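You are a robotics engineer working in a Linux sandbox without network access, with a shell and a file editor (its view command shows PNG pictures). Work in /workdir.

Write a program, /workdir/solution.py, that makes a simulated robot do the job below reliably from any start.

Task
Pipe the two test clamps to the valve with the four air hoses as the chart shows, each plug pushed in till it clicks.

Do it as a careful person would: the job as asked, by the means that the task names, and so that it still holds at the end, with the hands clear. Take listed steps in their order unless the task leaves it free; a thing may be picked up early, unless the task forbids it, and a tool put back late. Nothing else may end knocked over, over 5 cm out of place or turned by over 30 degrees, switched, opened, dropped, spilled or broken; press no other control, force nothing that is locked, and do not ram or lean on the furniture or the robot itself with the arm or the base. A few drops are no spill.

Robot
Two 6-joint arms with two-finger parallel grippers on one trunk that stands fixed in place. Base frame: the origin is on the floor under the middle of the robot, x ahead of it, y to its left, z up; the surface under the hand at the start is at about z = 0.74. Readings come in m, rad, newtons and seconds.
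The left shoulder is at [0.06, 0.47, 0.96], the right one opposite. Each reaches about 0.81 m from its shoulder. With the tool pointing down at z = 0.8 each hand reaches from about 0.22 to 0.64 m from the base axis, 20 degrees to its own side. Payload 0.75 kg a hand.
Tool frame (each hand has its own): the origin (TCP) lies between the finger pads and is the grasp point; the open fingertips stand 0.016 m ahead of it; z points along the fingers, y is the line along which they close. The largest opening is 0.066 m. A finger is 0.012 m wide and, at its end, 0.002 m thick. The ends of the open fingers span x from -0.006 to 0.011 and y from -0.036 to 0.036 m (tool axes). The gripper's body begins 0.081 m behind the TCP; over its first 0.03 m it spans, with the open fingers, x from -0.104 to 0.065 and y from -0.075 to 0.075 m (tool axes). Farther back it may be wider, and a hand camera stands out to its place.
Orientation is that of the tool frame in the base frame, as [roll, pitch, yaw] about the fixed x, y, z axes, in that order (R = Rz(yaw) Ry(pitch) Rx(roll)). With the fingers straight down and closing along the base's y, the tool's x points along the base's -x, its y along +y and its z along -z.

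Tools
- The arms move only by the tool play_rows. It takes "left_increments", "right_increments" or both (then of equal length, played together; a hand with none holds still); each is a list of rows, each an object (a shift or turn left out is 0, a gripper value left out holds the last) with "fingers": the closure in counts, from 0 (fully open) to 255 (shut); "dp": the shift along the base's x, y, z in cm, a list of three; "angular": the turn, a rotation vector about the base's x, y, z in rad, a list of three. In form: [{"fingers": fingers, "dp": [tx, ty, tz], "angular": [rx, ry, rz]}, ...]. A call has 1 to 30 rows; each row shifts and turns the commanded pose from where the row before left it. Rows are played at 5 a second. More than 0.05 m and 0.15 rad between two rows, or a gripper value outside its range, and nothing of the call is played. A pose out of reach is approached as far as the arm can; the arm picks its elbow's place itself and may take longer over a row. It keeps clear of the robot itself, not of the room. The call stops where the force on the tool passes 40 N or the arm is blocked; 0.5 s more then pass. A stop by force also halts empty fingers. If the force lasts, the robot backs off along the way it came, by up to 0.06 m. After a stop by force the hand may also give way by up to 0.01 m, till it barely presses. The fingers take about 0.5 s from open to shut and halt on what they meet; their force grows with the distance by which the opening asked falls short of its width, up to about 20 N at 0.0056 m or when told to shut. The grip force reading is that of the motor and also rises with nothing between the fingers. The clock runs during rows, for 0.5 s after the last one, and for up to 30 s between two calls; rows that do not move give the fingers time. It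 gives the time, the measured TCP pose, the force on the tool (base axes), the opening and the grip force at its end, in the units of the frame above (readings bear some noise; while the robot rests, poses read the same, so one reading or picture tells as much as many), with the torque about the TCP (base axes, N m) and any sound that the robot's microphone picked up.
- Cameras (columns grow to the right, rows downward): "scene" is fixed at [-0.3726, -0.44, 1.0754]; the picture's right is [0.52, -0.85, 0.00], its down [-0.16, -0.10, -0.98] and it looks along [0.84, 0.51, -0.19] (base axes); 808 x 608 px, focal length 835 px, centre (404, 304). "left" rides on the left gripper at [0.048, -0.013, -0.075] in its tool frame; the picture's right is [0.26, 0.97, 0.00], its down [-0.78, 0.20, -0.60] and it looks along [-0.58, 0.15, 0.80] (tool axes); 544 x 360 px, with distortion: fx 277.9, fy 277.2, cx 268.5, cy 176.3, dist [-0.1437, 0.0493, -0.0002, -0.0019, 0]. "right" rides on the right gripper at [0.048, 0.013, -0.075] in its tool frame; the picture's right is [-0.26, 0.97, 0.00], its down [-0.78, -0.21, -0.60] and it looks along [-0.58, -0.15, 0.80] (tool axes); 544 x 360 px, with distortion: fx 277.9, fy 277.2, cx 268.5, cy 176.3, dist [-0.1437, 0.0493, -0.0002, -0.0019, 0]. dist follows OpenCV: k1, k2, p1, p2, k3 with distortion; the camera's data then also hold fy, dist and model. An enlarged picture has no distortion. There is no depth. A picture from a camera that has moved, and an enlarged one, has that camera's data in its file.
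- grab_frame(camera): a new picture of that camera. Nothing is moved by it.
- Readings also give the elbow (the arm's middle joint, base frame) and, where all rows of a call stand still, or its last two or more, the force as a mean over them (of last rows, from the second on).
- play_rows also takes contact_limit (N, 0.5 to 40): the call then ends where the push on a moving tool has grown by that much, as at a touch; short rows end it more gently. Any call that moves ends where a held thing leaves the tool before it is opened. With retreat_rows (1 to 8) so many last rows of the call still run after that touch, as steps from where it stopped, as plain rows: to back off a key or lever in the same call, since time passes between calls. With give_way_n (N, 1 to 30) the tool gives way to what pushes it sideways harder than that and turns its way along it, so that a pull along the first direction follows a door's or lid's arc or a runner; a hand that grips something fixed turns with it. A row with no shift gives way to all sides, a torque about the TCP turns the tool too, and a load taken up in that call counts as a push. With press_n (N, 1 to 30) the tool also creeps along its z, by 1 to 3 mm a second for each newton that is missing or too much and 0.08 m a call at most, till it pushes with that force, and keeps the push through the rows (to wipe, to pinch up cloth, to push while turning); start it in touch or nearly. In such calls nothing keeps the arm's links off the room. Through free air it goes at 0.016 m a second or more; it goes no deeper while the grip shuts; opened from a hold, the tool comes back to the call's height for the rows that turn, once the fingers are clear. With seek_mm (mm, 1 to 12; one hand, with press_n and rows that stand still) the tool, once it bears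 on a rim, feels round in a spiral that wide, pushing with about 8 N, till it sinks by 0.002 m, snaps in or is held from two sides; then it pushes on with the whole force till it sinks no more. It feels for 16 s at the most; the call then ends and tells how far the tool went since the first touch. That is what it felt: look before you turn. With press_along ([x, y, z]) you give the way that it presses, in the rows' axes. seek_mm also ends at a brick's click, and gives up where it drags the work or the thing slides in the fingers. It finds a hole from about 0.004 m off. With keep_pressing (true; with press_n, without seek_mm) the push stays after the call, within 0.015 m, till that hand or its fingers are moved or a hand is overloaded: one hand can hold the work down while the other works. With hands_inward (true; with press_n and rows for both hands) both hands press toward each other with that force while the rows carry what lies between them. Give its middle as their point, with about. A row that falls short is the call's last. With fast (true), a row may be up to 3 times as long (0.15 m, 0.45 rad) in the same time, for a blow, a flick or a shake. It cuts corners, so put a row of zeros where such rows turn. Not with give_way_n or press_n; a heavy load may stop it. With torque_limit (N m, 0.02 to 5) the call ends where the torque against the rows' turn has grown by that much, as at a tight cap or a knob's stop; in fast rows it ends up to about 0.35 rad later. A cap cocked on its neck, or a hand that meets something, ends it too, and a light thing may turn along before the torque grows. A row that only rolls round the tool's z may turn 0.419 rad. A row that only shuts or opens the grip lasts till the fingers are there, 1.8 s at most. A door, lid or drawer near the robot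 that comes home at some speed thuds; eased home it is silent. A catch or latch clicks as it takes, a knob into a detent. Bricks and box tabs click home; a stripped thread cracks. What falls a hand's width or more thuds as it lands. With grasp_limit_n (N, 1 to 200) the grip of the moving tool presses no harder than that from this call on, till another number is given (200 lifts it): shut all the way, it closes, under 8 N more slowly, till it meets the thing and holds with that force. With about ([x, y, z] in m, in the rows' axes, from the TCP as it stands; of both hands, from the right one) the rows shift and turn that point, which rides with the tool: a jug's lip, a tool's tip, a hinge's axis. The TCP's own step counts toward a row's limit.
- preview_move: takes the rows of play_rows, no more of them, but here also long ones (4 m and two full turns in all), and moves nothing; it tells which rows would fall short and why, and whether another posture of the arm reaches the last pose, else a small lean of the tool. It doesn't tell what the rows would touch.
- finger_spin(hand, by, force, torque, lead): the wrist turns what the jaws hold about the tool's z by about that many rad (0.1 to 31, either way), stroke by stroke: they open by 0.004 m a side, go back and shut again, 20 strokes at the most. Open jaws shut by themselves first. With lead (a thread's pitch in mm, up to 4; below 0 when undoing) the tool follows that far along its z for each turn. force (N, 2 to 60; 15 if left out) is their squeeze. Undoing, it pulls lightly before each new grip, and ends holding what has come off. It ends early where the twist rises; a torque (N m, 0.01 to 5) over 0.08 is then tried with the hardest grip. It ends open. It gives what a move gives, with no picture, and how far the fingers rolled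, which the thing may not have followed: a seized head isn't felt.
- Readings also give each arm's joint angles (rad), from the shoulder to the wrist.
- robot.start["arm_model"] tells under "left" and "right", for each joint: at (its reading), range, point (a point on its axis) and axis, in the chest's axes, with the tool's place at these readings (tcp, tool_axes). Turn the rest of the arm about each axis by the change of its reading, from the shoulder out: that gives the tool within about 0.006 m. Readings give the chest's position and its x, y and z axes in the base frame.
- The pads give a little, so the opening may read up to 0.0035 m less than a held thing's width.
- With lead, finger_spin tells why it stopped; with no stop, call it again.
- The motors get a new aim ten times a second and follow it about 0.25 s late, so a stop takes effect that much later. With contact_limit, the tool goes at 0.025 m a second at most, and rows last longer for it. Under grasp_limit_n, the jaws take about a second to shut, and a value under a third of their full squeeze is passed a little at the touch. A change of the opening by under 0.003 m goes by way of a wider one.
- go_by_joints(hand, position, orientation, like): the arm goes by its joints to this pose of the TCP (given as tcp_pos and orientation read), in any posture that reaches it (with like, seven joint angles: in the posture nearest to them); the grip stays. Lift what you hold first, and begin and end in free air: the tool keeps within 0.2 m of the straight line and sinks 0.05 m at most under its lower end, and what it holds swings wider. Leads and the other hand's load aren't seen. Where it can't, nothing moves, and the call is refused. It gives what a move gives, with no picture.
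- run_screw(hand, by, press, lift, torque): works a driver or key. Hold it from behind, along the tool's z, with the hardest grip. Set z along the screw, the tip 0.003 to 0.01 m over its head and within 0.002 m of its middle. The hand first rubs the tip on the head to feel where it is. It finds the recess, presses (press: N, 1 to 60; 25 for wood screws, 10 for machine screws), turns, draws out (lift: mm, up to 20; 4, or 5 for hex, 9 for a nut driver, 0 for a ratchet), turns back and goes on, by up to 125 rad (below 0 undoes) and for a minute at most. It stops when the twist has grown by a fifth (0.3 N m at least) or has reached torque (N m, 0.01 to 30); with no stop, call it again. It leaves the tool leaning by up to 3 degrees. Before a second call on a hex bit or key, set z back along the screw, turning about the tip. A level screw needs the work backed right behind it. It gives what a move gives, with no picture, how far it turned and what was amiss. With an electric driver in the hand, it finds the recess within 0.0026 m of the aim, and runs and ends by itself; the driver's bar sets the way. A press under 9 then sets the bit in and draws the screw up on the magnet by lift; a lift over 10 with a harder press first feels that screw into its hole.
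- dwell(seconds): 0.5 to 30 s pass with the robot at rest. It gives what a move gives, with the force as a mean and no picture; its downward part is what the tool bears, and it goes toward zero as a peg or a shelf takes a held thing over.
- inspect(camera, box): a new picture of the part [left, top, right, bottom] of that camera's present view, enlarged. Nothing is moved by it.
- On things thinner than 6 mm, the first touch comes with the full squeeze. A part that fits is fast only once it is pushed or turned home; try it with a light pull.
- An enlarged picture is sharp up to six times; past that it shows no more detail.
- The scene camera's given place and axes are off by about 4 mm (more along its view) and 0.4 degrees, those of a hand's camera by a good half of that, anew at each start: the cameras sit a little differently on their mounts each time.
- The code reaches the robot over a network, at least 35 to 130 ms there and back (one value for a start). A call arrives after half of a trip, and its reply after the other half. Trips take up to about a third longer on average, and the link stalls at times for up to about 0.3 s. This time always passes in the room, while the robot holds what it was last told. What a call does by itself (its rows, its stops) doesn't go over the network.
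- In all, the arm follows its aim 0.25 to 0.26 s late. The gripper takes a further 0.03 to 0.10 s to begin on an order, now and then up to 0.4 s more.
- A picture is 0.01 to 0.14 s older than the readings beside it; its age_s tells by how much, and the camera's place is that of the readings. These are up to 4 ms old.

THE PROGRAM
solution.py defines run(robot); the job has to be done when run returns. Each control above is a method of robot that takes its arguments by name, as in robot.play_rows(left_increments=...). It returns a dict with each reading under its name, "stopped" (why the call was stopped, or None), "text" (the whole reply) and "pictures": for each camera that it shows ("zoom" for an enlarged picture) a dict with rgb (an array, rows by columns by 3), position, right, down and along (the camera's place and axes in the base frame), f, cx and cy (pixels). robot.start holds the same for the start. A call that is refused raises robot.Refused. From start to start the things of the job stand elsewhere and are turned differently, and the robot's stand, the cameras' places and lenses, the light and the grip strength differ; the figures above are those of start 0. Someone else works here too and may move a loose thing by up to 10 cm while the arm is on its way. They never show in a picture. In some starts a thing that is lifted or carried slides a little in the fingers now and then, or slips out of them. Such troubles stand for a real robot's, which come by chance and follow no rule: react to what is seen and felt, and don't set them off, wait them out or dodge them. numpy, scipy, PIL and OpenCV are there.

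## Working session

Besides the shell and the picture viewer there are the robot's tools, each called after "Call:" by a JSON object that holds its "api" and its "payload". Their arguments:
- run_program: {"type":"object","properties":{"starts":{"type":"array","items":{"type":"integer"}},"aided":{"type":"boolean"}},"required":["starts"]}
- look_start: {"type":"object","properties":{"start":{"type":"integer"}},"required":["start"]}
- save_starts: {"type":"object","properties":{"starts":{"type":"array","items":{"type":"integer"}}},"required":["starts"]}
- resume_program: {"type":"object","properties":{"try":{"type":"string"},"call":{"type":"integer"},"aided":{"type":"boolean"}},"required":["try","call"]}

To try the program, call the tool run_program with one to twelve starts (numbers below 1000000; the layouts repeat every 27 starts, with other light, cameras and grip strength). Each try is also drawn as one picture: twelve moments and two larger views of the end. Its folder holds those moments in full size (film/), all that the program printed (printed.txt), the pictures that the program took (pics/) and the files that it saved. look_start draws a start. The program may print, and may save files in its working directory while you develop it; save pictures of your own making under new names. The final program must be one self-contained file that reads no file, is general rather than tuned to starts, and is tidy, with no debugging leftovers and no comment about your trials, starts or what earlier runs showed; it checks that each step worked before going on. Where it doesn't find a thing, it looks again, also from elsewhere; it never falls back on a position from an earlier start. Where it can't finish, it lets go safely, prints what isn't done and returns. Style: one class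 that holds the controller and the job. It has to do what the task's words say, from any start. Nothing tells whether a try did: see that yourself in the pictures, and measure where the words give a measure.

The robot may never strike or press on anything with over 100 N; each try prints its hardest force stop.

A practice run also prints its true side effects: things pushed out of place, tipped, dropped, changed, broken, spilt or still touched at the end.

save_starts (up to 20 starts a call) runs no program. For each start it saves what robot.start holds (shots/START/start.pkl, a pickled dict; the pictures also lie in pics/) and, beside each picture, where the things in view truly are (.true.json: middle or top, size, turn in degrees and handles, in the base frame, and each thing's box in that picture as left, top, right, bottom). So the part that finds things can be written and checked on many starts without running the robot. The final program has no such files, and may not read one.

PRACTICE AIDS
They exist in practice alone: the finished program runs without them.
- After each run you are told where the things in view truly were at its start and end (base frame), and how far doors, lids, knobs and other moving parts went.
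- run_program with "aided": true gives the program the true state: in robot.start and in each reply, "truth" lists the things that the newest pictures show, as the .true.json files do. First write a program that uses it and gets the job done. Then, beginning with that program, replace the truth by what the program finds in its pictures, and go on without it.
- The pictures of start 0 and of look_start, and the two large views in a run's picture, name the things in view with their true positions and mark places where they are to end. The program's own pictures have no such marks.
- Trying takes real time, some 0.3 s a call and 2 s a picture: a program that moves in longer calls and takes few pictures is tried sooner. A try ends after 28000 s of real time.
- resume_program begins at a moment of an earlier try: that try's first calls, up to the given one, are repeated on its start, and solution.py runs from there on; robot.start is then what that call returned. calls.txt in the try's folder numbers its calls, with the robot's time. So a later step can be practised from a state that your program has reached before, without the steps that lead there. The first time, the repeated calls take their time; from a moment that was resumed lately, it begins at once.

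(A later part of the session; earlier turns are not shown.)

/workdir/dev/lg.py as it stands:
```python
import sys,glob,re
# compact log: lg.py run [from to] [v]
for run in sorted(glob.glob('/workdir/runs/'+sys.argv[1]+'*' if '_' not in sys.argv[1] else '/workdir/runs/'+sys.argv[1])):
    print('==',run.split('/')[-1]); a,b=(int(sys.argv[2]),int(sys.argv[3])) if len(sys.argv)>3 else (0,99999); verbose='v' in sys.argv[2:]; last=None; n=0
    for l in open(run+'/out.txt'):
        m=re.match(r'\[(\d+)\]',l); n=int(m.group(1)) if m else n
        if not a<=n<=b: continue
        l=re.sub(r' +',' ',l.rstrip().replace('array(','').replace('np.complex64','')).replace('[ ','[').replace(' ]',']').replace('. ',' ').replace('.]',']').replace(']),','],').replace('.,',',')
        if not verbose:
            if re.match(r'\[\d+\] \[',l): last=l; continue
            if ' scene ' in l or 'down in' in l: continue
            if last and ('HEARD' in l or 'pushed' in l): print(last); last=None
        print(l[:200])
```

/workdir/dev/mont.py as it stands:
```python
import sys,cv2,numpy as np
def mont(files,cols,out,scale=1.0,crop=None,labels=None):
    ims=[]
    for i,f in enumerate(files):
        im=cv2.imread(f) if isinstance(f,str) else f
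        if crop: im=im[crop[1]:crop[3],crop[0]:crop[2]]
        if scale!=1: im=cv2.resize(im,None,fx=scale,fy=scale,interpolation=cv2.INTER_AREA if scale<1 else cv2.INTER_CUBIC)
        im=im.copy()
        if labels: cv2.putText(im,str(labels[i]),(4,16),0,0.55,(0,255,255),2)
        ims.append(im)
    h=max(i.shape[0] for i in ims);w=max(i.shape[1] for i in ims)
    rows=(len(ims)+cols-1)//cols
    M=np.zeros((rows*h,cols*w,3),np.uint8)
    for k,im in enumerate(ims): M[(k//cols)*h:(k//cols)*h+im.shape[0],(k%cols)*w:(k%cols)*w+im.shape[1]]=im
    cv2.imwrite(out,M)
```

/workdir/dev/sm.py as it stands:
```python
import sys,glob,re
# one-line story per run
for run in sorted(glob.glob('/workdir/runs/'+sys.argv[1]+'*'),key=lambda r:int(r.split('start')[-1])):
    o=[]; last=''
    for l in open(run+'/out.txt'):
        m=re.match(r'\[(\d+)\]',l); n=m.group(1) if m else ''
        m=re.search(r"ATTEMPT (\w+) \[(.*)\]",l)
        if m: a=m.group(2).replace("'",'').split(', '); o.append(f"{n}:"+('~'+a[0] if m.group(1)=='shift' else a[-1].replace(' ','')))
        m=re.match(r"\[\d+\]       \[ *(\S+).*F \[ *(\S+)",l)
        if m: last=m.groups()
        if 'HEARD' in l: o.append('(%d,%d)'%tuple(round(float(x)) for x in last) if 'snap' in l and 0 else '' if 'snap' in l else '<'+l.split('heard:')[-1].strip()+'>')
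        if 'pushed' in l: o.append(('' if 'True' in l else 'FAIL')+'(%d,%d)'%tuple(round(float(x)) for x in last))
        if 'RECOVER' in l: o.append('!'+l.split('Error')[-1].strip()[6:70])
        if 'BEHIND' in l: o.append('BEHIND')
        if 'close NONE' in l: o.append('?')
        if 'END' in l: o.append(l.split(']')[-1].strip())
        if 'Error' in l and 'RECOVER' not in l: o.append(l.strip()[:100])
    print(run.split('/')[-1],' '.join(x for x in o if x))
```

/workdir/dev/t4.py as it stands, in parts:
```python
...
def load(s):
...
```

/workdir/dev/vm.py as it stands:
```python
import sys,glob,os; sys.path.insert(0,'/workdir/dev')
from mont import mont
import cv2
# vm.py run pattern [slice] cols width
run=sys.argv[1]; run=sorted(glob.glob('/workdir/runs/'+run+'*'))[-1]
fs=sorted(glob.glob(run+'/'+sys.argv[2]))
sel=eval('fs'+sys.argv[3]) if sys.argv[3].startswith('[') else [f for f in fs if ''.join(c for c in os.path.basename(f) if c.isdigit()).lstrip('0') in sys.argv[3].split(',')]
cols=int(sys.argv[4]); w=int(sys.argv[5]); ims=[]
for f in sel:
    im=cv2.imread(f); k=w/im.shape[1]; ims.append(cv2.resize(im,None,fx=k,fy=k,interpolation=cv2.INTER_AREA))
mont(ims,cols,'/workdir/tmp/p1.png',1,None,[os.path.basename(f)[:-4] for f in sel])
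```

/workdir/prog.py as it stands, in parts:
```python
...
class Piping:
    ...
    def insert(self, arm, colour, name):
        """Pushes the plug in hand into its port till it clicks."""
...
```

Call:
{"api": "run_program", "payload": {"starts": [1,2,5,6,7,9], "aided": true}}

```text
start 1: the program ran to its end; ended at 614 s after 512 calls; force stops 0; side effects: rig green b on the floor; rig green a is still touched; picture: runs/035_start1/film.png
truly, at the start (base frame, m): blue air hose middle [0.463, 0.145, 0.743]; blue hose plug middle [0.454, 0.383, 0.747], turned 4.0 degrees; blue hose plug middle [0.483, -0.092, 0.747], turned -176.0 degrees; black air hose middle [0.42, -0.08, 0.743]; black hose plug middle [0.425, 0.158, 0.747], turned 0.0 degrees; black hose plug middle [0.426, -0.318, 0.747], turned -180.0 degrees; green air hose middle [0.375, 0.213, 0.743]; green hose plug middle [0.374, 0.451, 0.747], turned 2.0 degrees; green hose plug middle [0.388, -0.024, 0.747], turned -178.0 degrees; red air hose middle [0.364, 0.012, 0.743]; red hose plug middle [0.351, 0.25, 0.747], turned 5.0 degrees; red hose plug middle [0.388, -0.225, 0.747], turned -176.0 degrees
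truly, at the end (base frame, m): blue air hose middle [0.4, 0.225, 0.762]; blue hose plug middle [0.521, 0.135, 0.78], turned -90.0 degrees; blue hose plug middle [0.52, 0.315, 0.78], turned -90.0 degrees; black air hose middle [0.4, 0.167, 0.759]; black hose plug middle [0.521, 0.085, 0.78], turned -89.0 degrees; black hose plug middle [0.52, 0.255, 0.779], turned -90.0 degrees; green air hose middle [0.203, -0.172, 0.039]; green hose plug middle [0.113, -0.076, 0.156], turned 10.0 degrees; green hose plug middle [0.335, -0.067, 0.008], turned -17.0 degrees; red air hose middle [0.398, -0.084, 0.76]; red hose plug middle [0.52, -0.135, 0.78], turned -88.0 degrees; red hose plug middle [0.521, -0.015, 0.779], turned -89.0 degrees
Setback: the green plug has shifted in the fingers.
Setback: the green plug has shifted in the fingers.
Setback: no loose hose is in sight.
Setback: no loose hose is in sight.
Setback: no loose hose is in sight.
Traceback (most recent call last):
  File "/workdir/dev/tracer.py", line 137, in main
    script(C) if script else C.work()
                             ~~~~~~^^
  File "/workdir/prog.py", line 1014, in work
    self.pipe()
    ~~~~~~~~~^^
  File "/workdir/prog.py", line 1023, in pipe
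    self.recover()
    ~~~~~~~~~~~~^^
  File "/workdir/dev/tracer.py", line 116, in recover
    if s._setbacks>=CAP: raise SystemError('cap')
                         ^^^^^^^^^^^^^^^^^^^^^^^^
SystemError: cap

start 2: the program ran to its end; ended at 715 s after 578 calls; force stops 0; side effects: none; picture: runs/035_start2/film.png
truly, at the start (base frame, m): blue air hose middle [0.46, -0.048, 0.743]; blue hose plug middle [0.462, 0.19, 0.747], turned 1.0 degrees; blue hose plug middle [0.468, -0.286, 0.747], turned -179.0 degrees; black air hose middle [0.403, -0.021, 0.743]; black hose plug middle [0.416, 0.217, 0.747], turned -2.0 degrees; black hose plug middle [0.403, -0.259, 0.747], turned 178.0 degrees; green air hose middle [0.365, 0.105, 0.743]; green hose plug middle [0.382, 0.342, 0.747], turned -3.0 degrees; green hose plug middle [0.359, -0.133, 0.747], turned 177.0 degrees; red air hose middle [0.322, -0.042, 0.743]; red hose plug middle [0.331, 0.196, 0.747], turned -1.0 degrees; red hose plug middle [0.324, -0.28, 0.747], turned 179.0 degrees
truly, at the end (base frame, m): blue air hose middle [0.4, 0.176, 0.763]; blue hose plug middle [0.521, 0.085, 0.78], turned -90.0 degrees; blue hose plug middle [0.521, 0.265, 0.78], turned -90.0 degrees; black air hose middle [0.4, 0.119, 0.759]; black hose plug middle [0.521, 0.035, 0.78], turned -90.0 degrees; black hose plug middle [0.521, 0.205, 0.78], turned -91.0 degrees; green air hose middle [0.405, -0.131, 0.77]; green hose plug middle [0.521, -0.245, 0.78], turned 90.0 degrees; green hose plug middle [0.521, -0.015, 0.78], turned 90.0 degrees; red air hose middle [0.398, -0.126, 0.76]; red hose plug middle [0.521, -0.185, 0.78], turned -89.0 degrees; red hose plug middle [0.521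, -0.065, 0.78], turned -90.0 degrees
fitted 8

start 5: the program ran to its end; ended at 870 s after 699 calls; force stops 0; side effects: rig red a on the floor; picture: runs/035_start5/film.png
truly, at the start (base frame, m): blue air hose middle [0.345, 0.034, 0.746]; blue hose plug middle [0.261, 0.256, 0.747], turned 31.0 degrees; blue hose plug middle [0.389, -0.199, 0.747], turned -179.0 degrees; black air hose middle [0.307, 0.026, 0.746]; black hose plug middle [0.371, 0.253, 0.747], turned -4.0 degrees; green air hose middle [0.302, -0.056, 0.745]; green hose plug middle [0.364, -0.287, 0.747], turned -169.0 degrees; red air hose middle [0.276, -0.033, 0.743]; red hose plug middle [0.328, 0.199, 0.747], turned -13.0 degrees; red hose plug middle [0.243, -0.269, 0.747], turned 171.0 degrees
truly, at the end (base frame, m): blue air hose middle [0.3, 0.125, 0.76]; blue hose plug middle [0.421, 0.035, 0.779], turned -89.0 degrees; blue hose plug middle [0.421, 0.215, 0.78], turned -91.0 degrees; black air hose middle [0.299, 0.07, 0.762]; black hose plug middle [0.42, 0.155, 0.779], turned -95.0 degrees; black hose plug middle [0.421, -0.015, 0.78], turned -90.0 degrees; green air hose middle [0.306, -0.181, 0.761]; green hose plug middle [0.421, -0.065, 0.78], turned -89.0 degrees; green hose plug middle [0.421, -0.295, 0.779], turned -90.0 degrees; red air hose middle [0.204, -0.159, 0.03]; red hose plug middle [0.135, -0.319, 0.008], turned 138.0 degrees
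Setback: the black plug has shifted in the fingers.
Setback: the green plug has shifted in the fingers.
Setback: the red plug has shifted in the fingers.
Setback: no loose hose is in sight.
Setback: no loose hose is in sight.
Traceback (most recent call last):
  File "/workdir/dev/tracer.py", line 137, in main
    script(C) if script else C.work()
                             ~~~~~~^^
  File "/workdir/prog.py", line 1014, in work
    self.pipe()
    ~~~~~~~~~^^
  File "/workdir/prog.py", line 1023, in pipe
    self.recover()
    ~~~~~~~~~~~~^^
  File "/workdir/dev/tracer.py", line 116, in recover
    if s._setbacks>=CAP: raise SystemError('cap')
                         ^^^^^^^^^^^^^^^^^^^^^^^^
SystemError: cap

start 6: the program ran to its end; ended at 620 s after 535 calls; force stops 0; side effects: none; picture: runs/035_start6/film.png
truly, at the start (base frame, m): blue air hose middle [0.483, 0.057, 0.743]; blue hose plug middle [0.476, 0.295, 0.747], turned 0.0 degrees; blue hose plug middle [0.485, -0.18, 0.747], turned 170.0 degrees; black air hose middle [0.437, -0.036, 0.746]; black hose plug middle [0.516, 0.187, 0.748], turned 151.0 degrees; black hose plug middle [0.398, -0.271, 0.748], turned -1.0 degrees; green air hose middle [0.361, 0.162, 0.743]; green hose plug middle [0.354, 0.4, 0.747], turned 3.0 degrees; green hose plug middle [0.381, -0.075, 0.747], turned -177.0 degrees; red air hose middle [0.313, 0.026, 0.743]; red hose plug middle [0.323, 0.263, 0.747], turned -1.0 degrees; red hose plug middle [0.313, -0.212, 0.747], turned 179.0 degrees
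truly, at the end (base frame, m): blue air hose middle [0.4, 0.225, 0.763]; blue hose plug middle [0.521, 0.135, 0.78], turned -90.0 degrees; blue hose plug middle [0.521, 0.315, 0.78], turned -91.0 degrees; black air hose middle [0.4, 0.17, 0.765]; black hose plug middle [0.521, 0.085, 0.779], turned 90.0 degrees; black hose plug middle [0.521, 0.255, 0.78], turned 90.0 degrees; green air hose middle [0.405, -0.081, 0.762]; green hose plug middle [0.521, -0.195, 0.78], turned -90.0 degrees; green hose plug middle [0.521, 0.034, 0.78], turned -88.0 degrees; red air hose middle [0.404, -0.092, 0.76]; red hose plug middle [0.521, -0.135, 0.78], turned -89.0 degrees; red hose plug middle [0.52, -0.015, 0.78], turned -91.0 degrees
fitted 8

start 7: the program ran to its end; ended at 675 s after 559 calls; force stops 0; side effects: none; picture: runs/035_start7/film.png
truly, at the start (base frame, m): blue air hose middle [0.5, 0.005, 0.745]; blue hose plug middle [0.462, 0.24, 0.747], turned 14.0 degrees; blue hose plug middle [0.525, -0.232, 0.747], turned -180.0 degrees; black air hose middle [0.468, -0.044, 0.743]; black hose plug middle [0.533, 0.183, 0.747], turned -16.0 degrees; black hose plug middle [0.44, -0.279, 0.747], turned 176.0 degrees; green air hose middle [0.449, 0.12, 0.745]; green hose plug middle [0.45, 0.356, 0.747], turned 0.0 degrees; green hose plug middle [0.499, -0.109, 0.748], turned -160.0 degrees; red air hose middle [0.345, -0.097, 0.743]; red hose plug middle [0.391, 0.137, 0.747], turned -10.0 degrees; red hose plug middle [0.31, -0.332, 0.747], turned 170.0 degrees
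truly, at the end (base frame, m): blue air hose middle [0.401, 0.225, 0.76]; blue hose plug middle [0.521, 0.135, 0.78], turned -90.0 degrees; blue hose plug middle [0.521, 0.315, 0.78], turned -91.0 degrees; black air hose middle [0.4, 0.172, 0.762]; black hose plug middle [0.521, 0.085, 0.78], turned -90.0 degrees; black hose plug middle [0.521, 0.255, 0.78], turned -90.0 degrees; green air hose middle [0.407, -0.08, 0.766]; green hose plug middle [0.521, -0.195, 0.78], turned -89.0 degrees; green hose plug middle [0.521, 0.034, 0.78], turned -88.0 degrees; red air hose middle [0.398, -0.074, 0.76]; red hose plug middle [0.521, -0.136, 0.78], turned -89.0 degrees; red hose plug middle [0.521, -0.015, 0.78], turned -91.0 degrees
fitted 8

start 9: the program ran to its end; ended at 842 s after 689 calls; force stops 0; side effects: none; picture: runs/035_start9/film.png
truly, at the start (base frame, m): blue air hose middle [0.48, 0.019, 0.746]; blue hose plug middle [0.486, 0.257, 0.747], turned 1.0 degrees; blue hose plug middle [0.483, -0.219, 0.747], turned 178.0 degrees; black air hose middle [0.37, 0.085, 0.743]; black hose plug middle [0.335, 0.32, 0.747], turned 10.0 degrees; black hose plug middle [0.417, -0.149, 0.747], turned -170.0 degrees; green air hose middle [0.458, 0.093, 0.743]; green hose plug middle [0.431, 0.329, 0.747], turned 5.0 degrees; green hose plug middle [0.516, -0.137, 0.747], turned -164.0 degrees; red air hose middle [0.348, 0.012, 0.743]; red hose plug middle [0.329, 0.249, 0.747], turned 6.0 degrees; red hose plug middle [0.377, -0.225, 0.747], turned -174.0 degrees
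truly, at the end (base frame, m): blue air hose middle [0.401, 0.225, 0.762]; blue hose plug middle [0.521, 0.135, 0.78], turned -90.0 degrees; blue hose plug middle [0.521, 0.315, 0.78], turned -90.0 degrees; black air hose middle [0.401, 0.172, 0.76]; black hose plug middle [0.521, 0.085, 0.78], turned -90.0 degrees; black hose plug middle [0.521, 0.255, 0.78], turned -91.0 degrees; green air hose middle [0.325, -0.184, 0.725]; green hose plug middle [0.239, -0.182, 0.543], turned -159.0 degrees; green hose plug middle [0.521, -0.195, 0.78], turned -93.0 degrees; red air hose middle [0.398, -0.079, 0.76]; red hose plug middle [0.521, -0.136, 0.78], turned -88.0 degrees; red hose plug middle [0.521, -0.015, 0.78], turned -90.0 degrees
Setback: no hold on the green hose where it was seen.
Setback: no hold on the green hose where it was seen.
fitted 8
```

```bash
cd /workdir; sed -i "s/        if 'BEHIND' in l/        if 'HANGS' in l: o.append('HANGS')\n        if 'BEHIND' in l/" dev/sm.py; python3 dev/sm.py 035; cat dev/held.py dev/tails.py; python3 dev/held.py 035; grep -h "END" runs/035*/out.txt
```

```text
035_start1 32:B1 (14,-2) 95:SILLOPEN (14,0) 147:B2 (13,3) 206:BELTSHUT (14,1) 262:A1 (15,0) 323:SILLSHUT (14,2) 376:~green 404:A2 !green plug has shifted in the fingers') 452:A2 !green plug has shifted in the fingers') <thud> <thud, thud, thud> !oose hose is in sight') !oose hose is in sight') !oose hose is in sight') if s._setbacks>=CAP: raise SystemError('cap') SystemError: cap
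035_start2 32:B1 HANGS (15,-1) 102:SILLOPEN (16,0) 155:B2 (14,4) 218:BELTSHUT FAIL(3,-3) (14,-3) 289:A1 (16,-4) 354:SILLSHUT (16,-6) 407:~green 435:~green 462:A2 (14,-3) 526:BELTOPEN (15,0) END fitted 8 t 715.0 real 1100
035_start5 32:~blue 58:A1 HANGS (14,-5) 128:SILLSHUT (15,2) 181:B1 FAIL(1,0) !black plug has shifted in the fingers') 250:B1 FAIL(4,1) (11,-4) 331:~black 356:SILLOPEN FAIL(3,-1) (9,0) 425:~green 451:A2 !green plug has shifted in the fingers') 500:A2 FAIL(4,-1) (12,-2) 577:BELTOPEN (12,-3) 626:B2 ? HANGS HANGS !red plug has shifted in the fingers') <thud, thud, thud, thud> !oose hose is in sight') !oose hose is in sight') if s._setbacks>=CAP: raise SystemError('cap') SystemError: cap
035_start6 32:B2 FAIL(0,-5) (13,10) 113:BELTSHUT (14,1) 165:B1 (14,-2) 230:SILLOPEN (14,-5) 283:A2 (13,1) 344:BELTOPEN (15,-2) 397:~blue 423:A1 (16,-2) 487:SILLSHUT (16,-3) END fitted 8 t 619.7 real 975
035_start7 34:B2 HANGS (14,6) 104:BELTSHUT (15,-2) 160:~black 188:A1 (15,0) 252:SILLSHUT (16,-5) 304:B1 (15,-2) 367:SILLOPEN (15,-2) 418:~green 445:A2 (18,4) 510:BELTOPEN (16,-1) END fitted 8 t 674.8 real 1040
035_start9 32:B2 (12,0) 93:BELTSHUT (13,2) 144:B1 (14,0) 204:SILLOPEN (15,-2) 254:~blue 282:A1 (21,1) 348:~blue 375:SILLSHUT (16,-1) 428:~green 455:A2 ? ? ? !old on the green hose where it was seen') 473:A2 ? ? ? !old on the green hose where it was seen') 491:~green 517:A2 (13,4) 581:~green <pop> 609:~green 637:BELTOPEN (16,-2) END fitted 8 t 842.2 real 1260
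import sys,glob,re
for run in sorted(glob.glob('/workdir/runs/'+sys.argv[1]+'*'),key=lambda r:int(r.split('start')[-1])):
    o=[];want=None;nf=0
    for l in open(run+'/out.txt'):
        m=re.search(r'fitted (\d)',l)
        if m: nf=m.group(1)
        m=re.search(r"ATTEMPT plug_in \['(\w+)', '(.*)'\]",l)
        if m: want=m.group(2).replace(' ','')[:6]; k=0; tail=''
        if want and 'held [' in l:
            k+=1
            if k==2:
                v=[float(x) for x in re.search(r'held \[(.*?)\]',l).group(1).split()]; o.append(f"{want}/{nf}:x{v[0]:.0f} z{v[2]:.0f} t{v[3]:.0f} s{l.split()[-1][1:]}"); want=None
    print(run.split('/')[-1],' | '.join(o))
import sys,glob,re,ast
for run in sorted(glob.glob('/workdir/runs/'+sys.argv[1]+'*'),key=lambda r:int(r.split('start')[-1])):
    o=[];col=None;wait=False
    for l in open(run+'/out.txt'):
        m=re.search(r"ATTEMPT plug_in \['(\w+)', '(.*)'\]",l)
        if m: col,port=m.groups()
        if 'shot laid' in l:
            ts=[t[1:] for t in ast.literal_eval(l.split('laid')[1].strip()) if t[0]==col and not(abs(t[2])<100 and -90<t[1]<-40 and t[3]>25)]
            o.append(f"{l.split()[0]}{port} {ts}"); wait=True
        if wait and f'scene {col} 4' in l:
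            o[-1]+=' -> '+str([t for t in ast.literal_eval(l.split('true')[1].strip()) if t[2]<35 or t[0]<-30]); wait=False
    print(run.split('/')[-1]); print('\n'.join('   '+x.replace(', ',' ') for x in o))
035_start1 B1/0:x3 z11 t22 s.59 | SILLOP/1:x3 z13 t22 s.55 | B2/2:x2 z10 t13 s.61 | BELTSH/3:x3 z10 t16 s.64 | A1/4:x2 z11 t16 s.61 | SILLSH/5:x2 z12 t17 s.64 | A2/6:x3 z10 t12 s.60 | A2/6:x3 z11 t15 s.65
035_start2 B1/0:x3 z10 t22 s.67 | SILLOP/1:x2 z10 t22 s.55 | B2/2:x3 z10 t17 s.62 | BELTSH/3:x3 z10 t17 s.59 | A1/4:x2 z12 t16 s.67 | SILLSH/5:x3 z12 t17 s.60 | A2/6:x3 z9 t17 s.59 | BELTOP/7:x4 z10 t14 s.61
035_start5 A1/0:x3 z13 t9 s.62 | SILLSH/1:x2 z13 t17 s.61 | B1/2:x5 z11 t20 s.57 | B1/2:x5 z11 t20 s.57 | SILLOP/3:x4 z11 t22 s.56 | A2/4:x4 z11 t10 s.67 | A2/4:x5 z11 t19 s.62 | BELTOP/5:x4 z12 t25 s.60 | B2/6:x9 z12 t15 s.62
035_start6 B2/0:x1 z10 t18 s.60 | BELTSH/1:x2 z9 t19 s.55 | B1/2:x2 z12 t22 s.62 | SILLOP/3:x2 z10 t21 s.61 | A2/4:x2 z10 t19 s.63 | BELTOP/5:x2 z11 t17 s.59 | A1/6:x0 z12 t16 s.64 | SILLSH/7:x3 z11 t18 s.62
035_start7 B2/0:x1 z11 t16 s.62 | BELTSH/1:x2 z10 t17 s.62 | A1/2:x-0 z13 t18 s.70 | SILLSH/3:x2 z12 t17 s.65 | B1/4:x1 z12 t24 s.64 | SILLOP/5:x2 z11 t24 s.59 | A2/6:x2 z8 t25 s.63 | BELTOP/7:x2 z11 t16 s.60
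035_start9 B2/0:x3 z12 t20 s.59 | BELTSH/1:x4 z12 t19 s.62 | B1/2:x1 z10 t21 s.59 | SILLOP/3:x2 z11 t22 s.55 | A1/4:x0 z9 t27 s.55 | SILLSH/5:x2 z10 t18 s.69 | A2/6:x3 z12 t20 s.64 | BELTOP/7:x6 z10 t21 s.59
[578] END fitted 8 t 715.0 real 1100
[535] END fitted 8 t 619.7 real 975
[559] END fitted 8 t 674.8 real 1040
[689] END fitted 8 t 842.2 real 1260
```

```bash
cd /workdir && python3 dev/lg.py 035_start1 370 497 | cut -c1-210; python3 dev/vm.py 035_start1 'v*[pek].*[gg]' '376,404,452,425,426,427,428,429,430,431,470,471,472,473,474,475,476,477,478,479,480' 3 600; ls runs/035_start1 | grep -E '^v04' | tr '\n' ' '
```

```text
== 035_start1
[371] ROUND t 423 fitted 6
[376] ATTEMPT shift ['green']
[376] end [-147 -87 7.5]
[376] tow plan right r 0.0033 [-149.4 -52 17.2 88.5 0 -10] open 16 cost 1.44 -> [-140 -130 21.2 115 0 0] 2.1
[376] take right 0.0033 [-149.4 -52 17.2 88.5 0 -10] cost 1.44
[380] close [-147.7 -38.6 17.2 92.3 0 -10] open 16 cost 1.44
[394] taken err [1 0.4 -0.4 -0.3 0 0] gap 4.6 grip 29.3
[395] let go right [-139.5 -129.8 25.7 115 -0.4 0.4] gap 4.6
[399] ROUND t 456 fitted 6
[404] ATTEMPT plug_in ['green', 'A2']
[404] take right 0.0075 [-126.4 -170.7 17.1 -72 20 0] cost 0.0
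[408] close [-123.4 -167.4 17.1 -73.7 20 0] open 25 cost 0.0
[420] taken err [1.2 1.7 2.7 0.3 -0.1 0.4] gap 13.5 grip 29.6
[427] shot laid [('blue', -14, 71, 40, 0), ('blue', -13, 251, 40, 0), ('black', -14, 21, 40, 1), ('black', -14, 191, 39, 0), ('green', -96, -442, 8, -68), ('green', -79, -42, 66, 7), ('red', -18, -199
[429] tail fine
[434] held [2.4 0.7 11 9.1 0.5] port [0.6 -25.6 40] pose [-59.3 -29.4 51.5 0.1 20.1 28.1] gap 13.7 share 0.66
[438] held [3 0.8 10.1 12.3 0.2] port [-0.1 -25.5 40] pose [-48 -31.1 50.6 0.1 9 30.1] gap 13.7 share 0.60
[441] RECOVER RuntimeError('the green plug has shifted in the fingers')
[442] let go right [-95.1 -54.9 31.2 90 19.5 1.1] gap 13.7
[446] ROUND t 530 fitted 6
[452] ATTEMPT plug_in ['green', 'A2']
[452] take right 0.0075 [-107 -513.6 17.1 -88 20 0] cost 0.0
[456] close [-105.2 -513.1 17.1 -84.4 20 0] open 25 cost 0.0
[468] taken err [1.2 1.4 3.3 -0.3 0.2 0.3] gap 13.7 grip 28.8
[474] shot laid [('blue', -14, 71, 40, 0), ('blue', -13, 251, 40, 0), ('black', -14, 21, 40, 1), ('black', -14, 191, 39, 0), ('green', -80, -42, 63, 2), ('green', -89, -433, 8, -62), ('red', -18, -199
[476] tail fine
[481] held [2.7 0.6 10.8 16.5 0.2] port [0.9 -25.2 39.5] pose [-61.1 -29.5 51.6 0.2 20.4 28] gap 13.7 share 0.60
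[485] held [2.6 0.7 10.8 14.9 0.7] port [0.4 -25.4 39.8] pose [-48 -31.2 50.4 0 16.7 30] gap 13.7 share 0.65
[489] RECOVER RuntimeError('the green plug has shifted in the fingers')
[490] let go right [-98.5 -56.9 28.1 90.4 19.3 1.5] gap 13.7
[494] HEARD heard: thud
[494] ROUND t 601 fitted 6
[495] HEARD heard: thud, thud, thud
v0404_top.png v0408_fit.jpg v0408_near.jpg v0427_scene.jpg v0429_look.jpg v0434_fit.jpg v0438_fit.jpg v0452_top.png v0456_fit.jpg v0456_near.jpg v0474_scene.jpg v0476_look.jpg v0481_fit.jpg v0485_fit.jpg 
```

View /workdir/tmp/p1.png

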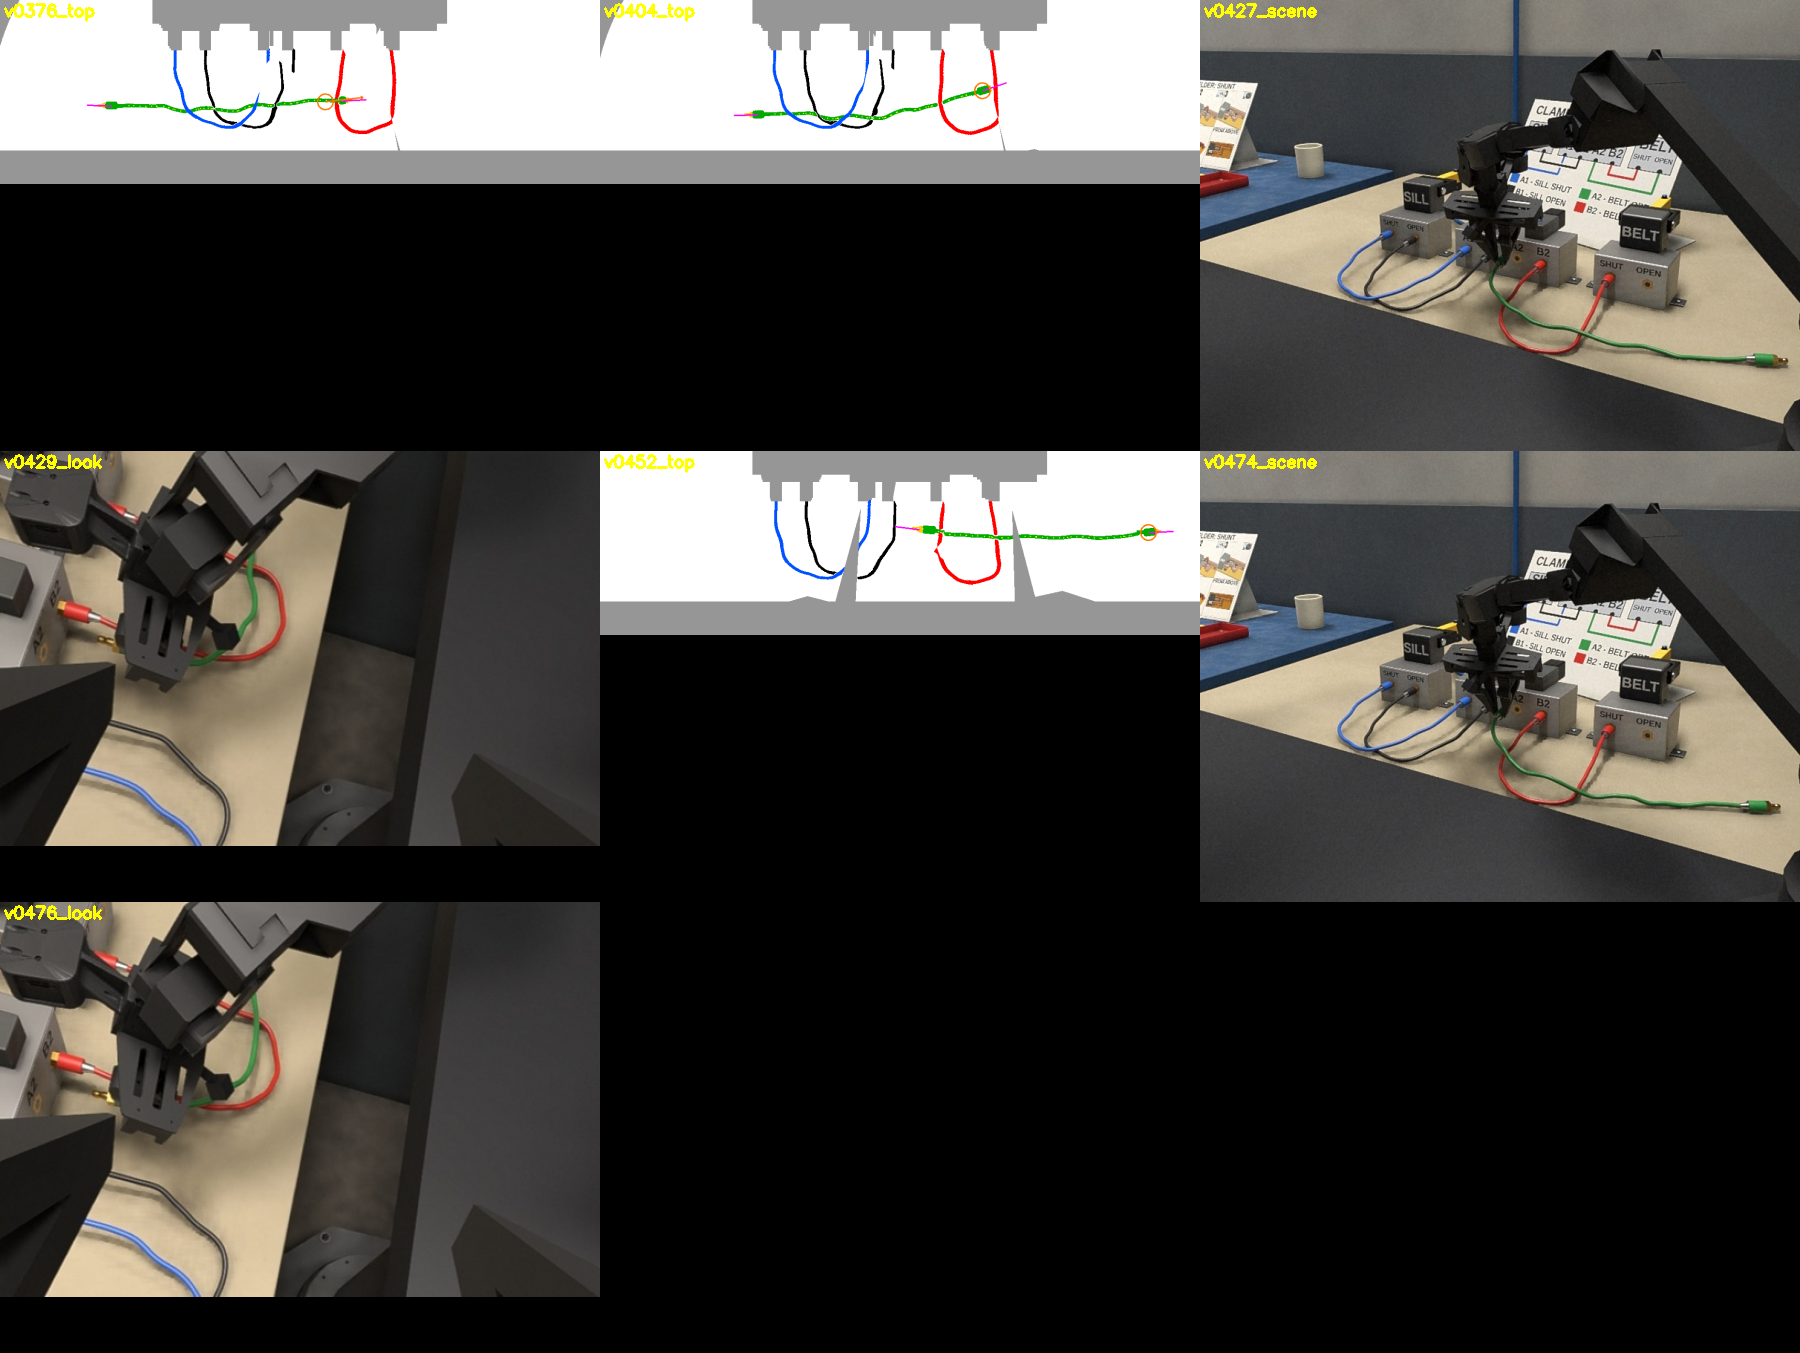

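```bash
cd /workdir && python3 dev/lg.py 035_start5 180 680 | grep -vE "ROUND|down in|under|close \[|bias|tail fine" | cut -c1-170 | sed 's/shot laid.*/shot/' | head -120
```

```text
== 035_start5
[181] ATTEMPT plug_in ['black', 'B1']
[181] take left 0.0075 [-71.5 291.9 19.7 84 20 -15] cost 1.0
[197] taken err [-0.1 -1.2 3.9 0 -0.3 -0.4] gap 13.7 grip 33.4
[204] shot
[211] held [5.2 0.1 11.3 20.1 -0.2] port [1.7 24.9 39.2] pose [-59.8 24.9 51.3 -0.1 20.1 -0.1] gap 13.7 share 0.57
[215] held [5.2 0.1 11.4 19.8 -0.1] port [2.3 25 39.1] pose [-47.3 24.1 51.9 -0.1 20.1 -0.2] gap 13.7 share 0.57
[220] push from [-4 -1.1 -0.5 -0.1 -0.2 -0.1] mouth [-28.6 24.1 52.4 0 19.8 0] F [-7.9 8.8 2.4]
[228] [1.2 0.2 -1.9 -0.2 -0.3 -0.1] F [-0.3 -2.4 0.3] gap 13.7 tip [5.5 0.5 -5 1]
[231] held [5 -0.1 11.8 11.9 -0.1] port [2.2 24.7 39.1] pose [-55.1 22.6 57.7 0.1 20.4 -0.5] gap 13.7 share 0.60
[234] held [5.3 0 11 13 -0.4] port [1.9 24.4 38.8] pose [-42.1 23.5 56.7 -0.1 12 -5.4] gap 13.7 share 0.60
[239] RECOVER RuntimeError('the black plug has shifted in the fingers')
[240] let go left [-98.3 52.5 30 -90.6 20 -1.8] gap 13.7
[250] ATTEMPT plug_in ['black', 'B1']
[250] take left 0.0075 [-174.5 506 18.6 88 20 8] cost 0.28
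[265] taken err [3.9 -1.6 5.3 0.5 -0.3 -0.6] gap 13.7 grip 33.2
[271] shot
[278] held [4.1 0 12.5 21.8 0.9] port [2.5 24.9 38.9] pose [-59 24.2 50.9 -0.1 19.9 0.1] gap 13.7 share 0.59
[281] held [5.4 0.2 11.2 19.5 -0.6] port [2.7 24.9 39.1] pose [-48 23.6 51.8 -0.2 21.8 -0.1] gap 13.7 share 0.57
[286] push from [-3.7 -0.3 0.1 0.1 -0.1 0.2] mouth [-28 24.2 52.2 0 19.5 0] F [-4.8 8.8 1.6]
[295] [3.9 0.3 -0.4 -0.5 -0.3 -0.1] F [1 -2.3 3.3] gap 13.7 tip [6.8 7.4 -3 13]
[299] held [5.2 -0.1 11.6 15.5 -0.2] port [2 24.7 39.5] pose [-50.6 21.9 55.8 0.1 19.9 -0.3] gap 13.7 share 0.63
[301] held [5.3 -0.1 11.4 15.3 -0.3] port [2.3 24.9 38.6] pose [-42.8 24.1 54.4 -0.2 16 -1.8] gap 13.7 share 0.58
[305] push from [-4.8 -0.6 0 -0.2 0 -0.2] mouth [-27.6 25 53.3 0 15.3 -3] F [-5 8.3 1.2]
[318] [7.5 -0.9 0.1 -0.2 -0.3 -0.2] F [-23 5.8 1.6] gap 13.7 tip [10.4 2.5 -1 5]
[319] HEARD heard: snap
[321] [11.3 0 1.6 -0 -0.2 -0.1] F [-3.7 6 -3.7] gap 13.7 tip [14.5 0.5 0 1]
[321] let go left [-16.3 25 54.8 -0 15.1 -3.1] gap 13.7
[331] ATTEMPT shift ['black']
[331] end [-221 388 7.5]
[331] tow plan left r 0.0033 [-203.2 287.2 18.2 95 20 10] open 16 cost 1.94 -> [-120 330 22.2 90 20 0] 0.5
[331] take left 0.0033 [-203.2 287.2 18.2 95 20 10] cost 1.94
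[346] taken err [4.6 -5.2 5.6 -0.2 -1.1 -0.6] gap 4.9 grip 33.1
[347] let go left [-122.3 332.6 21.3 90.2 20.4 0.6] gap 4.9
[356] ATTEMPT plug_in ['black', 'SILL OPEN']
[356] take left 0.0075 [-160.8 405.8 18.6 80 20 8] cost 0.28
[371] taken err [5 -3.9 5.2 -0.1 -0.3 -0.9] gap 13.3 grip 33.1
[376] held [4 0 10.9 21.9 -0.1] port [1.4 196.4 39.5] pose [-61.6 193.1 51.9 0.1 20.1 -0.2] gap 13.7 share 0.60
[379] held [3.9 0.2 11 21.7 -0.8] port [2 196.2 39.5] pose [-49.4 195.5 52.6 -0 21.9 -0] gap 13.7 share 0.56
[383] push from [-4.8 0.1 0.4 0.2 0.1 0] mouth [-30.4 195.6 52.7 0 21.7 0] F [-4.2 4.1 1.4]
[392] [3.3 -0 -0.2 -0.5 -0 -0.1] F [-1 -0.5 4.1] gap 13.7 tip [7.9 -5.9 -2 -12]
[396] held [4 0.2 10.8 20.9 -1.1] port [1.5 196.3 39.5] pose [-57.6 195.5 54 0 22 -0.1] gap 13.7 share 0.56
[399] held [3.9 0.2 11 20.5 -1.4] port [1.9 195.8 39.2] pose [-47.8 195.3 54 -0.3 20.6 -0] gap 13.7 share 0.55
[403] push from [-4.4 -0.2 0.4 -0 0 -0.1] mouth [-30.3 195.6 53.9 0 20.5 0] F [-3.5 3.3 1]
[413] [5.7 -0.6 -0.1 0.1 -0.1 0] F [-18.1 3.1 2.8] gap 13.7 tip [10.3 -3 -1 -6]
[414] HEARD heard: snap
[416] [8.8 -0.5 0.2 0.1 0 -0] F [-0.3 -1 2] gap 13.7 tip [13.3 -3 -1 -6]
[416] let go left [-21.5 195.1 54 0.1 20.5 -0] gap 13.7
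[425] ATTEMPT shift ['green']
[425] end [-19 -217 7.5]
[425] tow plan right r 0.0033 [-52.8 -161.6 16 125.7 0 0] open 16 cost 1.0 -> [-100 -210 20 115 0 0] 3.7
[425] take right 0.0033 [-52.8 -161.6 16 125.7 0 0] cost 1.0
[441] taken err [0.9 0.9 5.7 -0.3 -0.6 -0.5] gap 4.7 grip 33.5
[442] let go right [-101.8 -210.3 23.3 115.2 0.2 0.3] gap 4.7
[451] ATTEMPT plug_in ['green', 'A2']
[451] take right 0.0075 [-77.5 -269.7 17.1 -68 20 0] cost 0.0
[466] taken err [0.8 2.1 7.2 -0.1 0.2 0.5] gap 13.7 grip 33.0
[473] shot
[480] held [4.5 -2.1 11.3 9.8 0.5] port [1.3 -24.7 42.4] pose [-59.2 -24.9 51.4 0 20.1 0] gap 13.7 share 0.61
[484] held [4.4 -2.2 11.4 9.8 0.6] port [0.9 -24.8 42.3] pose [-45.6 -21.7 54.6 -0.1 9.5 0.2] gap 13.7 share 0.67
[489] RECOVER RuntimeError('the green plug has shifted in the fingers')
[490] let go right [-99 -55.3 29 90.5 20 2] gap 13.7
[500] ATTEMPT plug_in ['green', 'A2']
[500] take right 0.0075 [-104 -517.6 17.1 -88 20 0] cost 0.0
[514] taken err [2.3 2 8.6 0.3 -0.2 0.5] gap 13.5 grip 33.3
[520] shot
[527] held [5.5 -2 11.1 19.3 0.9] port [1.1 -24.8 42.3] pose [-59.6 -25.2 50.7 0.2 20.2 0] gap 13.7 share 0.57
[530] held [5.4 -2 11.3 19 0.9] port [1.2 -25 42.3] pose [-47.7 -22.5 54.7 -0.1 19 -0] gap 13.7 share 0.62
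[535] push from [-4 0.3 0.8 0.1 -0.3 0] mouth [-29.4 -23 55.6 0 19 0] F [-4.7 -6.8 1.5]
[543] [4.5 -0.2 0.7 0.3 0.1 -0.2] F [-1.2 -0.5 2.5] gap 13.7 tip [7.5 0.5 -2 1]
[547] held [5.4 -2 11.2 17.8 1.3] port [1.6 -25.1 42.2] pose [-54.4 -22 57.3 0.2 19.4 0.3] gap 13.7 share 0.62
[550] held [5.1 -2 11.7 16.6 1.4] port [1 -25 42.3] pose [-45.2 -22.9 56.6 -0 17.8 0.2] gap 13.7 share 0.62
[554] push from [-0.3 -0.3 0.2 0 -0.1 0] mouth [-29.5 -23.3 57.2 0 16.6 0] F [-4.4 -3.5 3.7]
[564] [7.8 0.5 0.1 -0 -0.1 0.2] F [-24.1 -4.2 0.7] gap 13.7 tip [10.5 0.5 -1 1]
[565] HEARD heard: snap
[567] [11.8 0.3 1.6 -0.2 -0.1 0.2] F [-1.6 -0.1 3.4] gap 13.7 tip [14.5 0 0 0]
[567] let go right [-17.7 -23 58.8 -0.2 16.4 0.2] gap 13.7
[577] ATTEMPT plug_in ['green', 'BELT OPEN']
[577] take right 0.0075 [-167.6 -398.9 18.6 -84 20 -8] cost 0.28
[592] taken err [3.7 2.6 6.5 -0.1 -0 0.8] gap 13.5 grip 33.3
[597] held [4.5 -2.1 11.2 26 1.5] port [0.5 -255.7 41.1] pose [-61.6 -253.7 51.7 0.2 20.1 0.4] gap 13.5 share 0.61
[600] held [3.9 -2.2 12.1 24.9 1.6] port [0.8 -255.6 41.5] pose [-49.4 -253.7 54.3 0.3 26.3 -0.2] gap 13.5 share 0.60
[603] push from [-5 0.2 -0.4 -0.2 0 -0] mouth [-32.8 -253.7 55.7 0 24.9 0] F [-3.4 -3.3 1.3]
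[614] [10.6 -0 0.1 0.1 -0 -0.1] F [-16.9 -0.6 2.6] gap 13.5 tip [12.5 0.5 -1 1]
[615] HEARD heard: snap
[617] [12.3 -0.4 -0.2 -0.2 -0.1 -0.1] F [-3.3 -1 5] gap 13.5 tip [14.5 0.5 -1 1]
[617] let go right [-20.5 -254 55.6 -0.2 24.7 -0.1] gap 13.5
[626] ATTEMPT plug_in ['red', 'B2']
[626] take right 0.0075 [-77.8 1.2 18.6 84 20 -8] cost 0.28
[630] close NONE
[643] taken err [-0.5 -0.5 8.1 -0.2 0.6 -0.5] gap 13.5 grip 33.2
[649] shot
[651] HANGS
[657] shot
[659] HANGS
[665] shot
[672] held [9.1 -1.6 12.2 15.2 -0.5] port [1 -74.9 42.2] pose [-61.6 -74.6 51.7 0.1 19.9 -0.2] gap 13.7 share 0.59
[677] held [9.2 -1.5 11.8 14.9 -0.7] port [1.1 -75 41.7] pose [-42.5 -72.1 58.2 0.2 15 -0] gap 13.7 share 0.62
```

```bash
cd /workdir && cat > dev/dx.py <<'EOF'
import sys,glob,re,numpy as np
for run in sorted([r for a in sys.argv[1:] for r in glob.glob('/workdir/runs/'+a+'*')],key=lambda r:int(r.split('start')[-1])):
    D={'left':[],'right':[]}; T={'left':[],'right':[]}; arm=None
    for l in open(run+'/out.txt'):
        m=re.search(r' take (\w+) (\S+)',l)
        if m: arm=m.group(1); rad=m.group(2)
        m=re.search(r'taken err \[(.*?)\]',l)
        if m and rad=='0.0075': T[arm].append([float(x) for x in m.group(1).split()][2])
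        m=re.search(r'held \[(.*?)\]',l)
        if m: held=[float(x) for x in m.group(1).split()]
        m=re.match(r"\[\d+\]       \[ *(\S+) +(\S+) +(\S+).*tip \[(.*)\]",l)
        if m: last=[float(x) for x in m.groups()[:3]],[float(x) for x in m.group(4).split()]
        if 'pushed True' in l: D[arm].append([last[0][0]-last[1][0],last[0][1],last[0][2]]+held[:4])
    for a in D:
        if D[a]: print(run.split('/')[-1],a,'dx,dy,dz,held',np.median(D[a],0).round(1),'dx all',np.array(D[a])[:,0].round(1),'touch',np.median(T[a]).round(1))
EOF
python3 dev/dx.py 025 035 | cut -c1-200
python3 - <<'EOF'
import pickle,cv2,numpy as np,sys,glob
sys.path.insert(0,'dev')
from mont import mont
ims=[]
for r in ('035_start5','035_start2'):
  fs=sorted(glob.glob(f'runs/{r}/view*.pkl'))
  for f in [fs[0],fs[2]]: ims.append(pickle.load(open(f,'rb'))['rgb'][...,::-1].copy())
  for f in sorted(glob.glob(f'runs/{r}/v*near.jpg'))[:1]+sorted(glob.glob(f'runs/{r}/v*fit.jpg'))[1:2]: ims.append(cv2.imread(f))
mont(ims,4,'tmp/p1.png',1)
EOF
```

```text
025_start0 left dx,dy,dz,held [ 0.6 -0.1 -0.   1.5 -0.4 11.4 19.6] dx all [-0.5  0.2  1.1  1.5] touch 2.8
025_start0 right dx,dy,dz,held [-0.9  0.4  0.6  3.8 -1.6 11.6 18. ] dx all [-0.7 -1.2 -0.3 -2. ] touch 5.9
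025_start1 left dx,dy,dz,held [ 1.2  0.2  0.   2.3  0.3 11.1 16.4] dx all [0.6 1.6 0.8 2. ] touch 2.2
025_start1 right dx,dy,dz,held [ 1.3 -0.6 -0.3  1.9  0.4  9.2 16.2] dx all [1.3] touch 2.3
035_start1 left dx,dy,dz,held [ 0.4 -0.  -0.1  2.4  0.2 11.8 19.8] dx all [-0.1  0.6  0.2  0.9] touch 3.0
035_start1 right dx,dy,dz,held [-0.1 -0.4  1.   2.4  0.7 10.  14.6] dx all [-1.1  0.9] touch 2.7
025_start2 left dx,dy,dz,held [ 1.   0.2 -0.6  4.   2.2 11.7 18.4] dx all [0.2 0.4 1.5 1.8] touch 4.2
025_start2 right dx,dy,dz,held [-0.1  0.2  0.1  4.3  1.8 10.  17.6] dx all [ 0.  -0.2] touch 2.3
035_start2 left dx,dy,dz,held [ 1.4  0.  -0.4  2.3  2.2 11.  19.4] dx all [0.8 1.7 1.4 1.4] touch 1.9
035_start2 right dx,dy,dz,held [28.4 -0.1  0.2  3.2  1.8  9.5 15.7] dx all [-0.1 -0.8 56.8 57.9] touch 3.4
025_start3 left dx,dy,dz,held [ 1.4  0.2 -0.8  4.6  0.5 10.  17.4] dx all [ 1.2  1.7 -1.4 58. ] touch 3.0
025_start3 right dx,dy,dz,held [ 0.4  0.4  0.4  2.7 -1.4 10.4 17.3] dx all [-0.4  0.9 -0.1 58.3] touch 4.3
025_start4 left dx,dy,dz,held [-1.3 -0.2  0.3  2.6 -1.  11.3 21. ] dx all [ 0.4 -1.3 -1.3 -2.4] touch 5.8
025_start4 right dx,dy,dz,held [-1.2  0.2  0.3  3.6  3.1 11.8 16.2] dx all [-0.7 -1.2 -1.3 -1.3] touch 4.5
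025_start5 left dx,dy,dz,held [ 0.1  0.6 -0.1  1.2  0.7 13.1 16.8] dx all [0.1] touch 4.5
025_start5 right dx,dy,dz,held [-2.2 -0.6  2.   5.9 -2.1 12.  19.5] dx all [-2.2] touch 8.0
035_start5 left dx,dy,dz,held [-1.6 -0.2  0.2  3.4  0.4 12.  16. ] dx all [-0.1  0.6 -3.2 -4.5] touch 5.2
035_start5 right dx,dy,dz,held [-2.4 -0.1  0.7  4.5 -2.1 11.9 20.8] dx all [-2.7 -2.2] touch 7.6
035_start6 left dx,dy,dz,held [29.2  0.  -0.1  2.3  0.6 11.4 19.8] dx all [56.5 57.   1.8  1. ] touch 3.0
035_start6 right dx,dy,dz,held [-1.3  0.2  0.2  1.8 -0.4 10.  17.9] dx all [-1.9 -0.7 -1.9  0.1] touch 4.3
035_start7 left dx,dy,dz,held [ 0.7  0.6  0.1  1.2 -2.1 12.  20.9] dx all [0.8 1.6 0.5 0.4] touch 2.4
035_start7 right dx,dy,dz,held [ 1.1  0.3  0.2  1.8 -1.2 10.3 16.7] dx all [-0.5  0.7  3.9  1.5] touch 1.6
035_start9 left dx,dy,dz,held [ 0.8  0.2 -0.1  1.6 -1.2  9.6 21.5] dx all [-0.1  0.3  6.1  1.3] touch 2.8
035_start9 right dx,dy,dz,held [-1.7  0.   0.4  3.1 -0.7 11.6 20.1] dx all [-3.  -1.8 -1.6  1.7] touch 5.4
```

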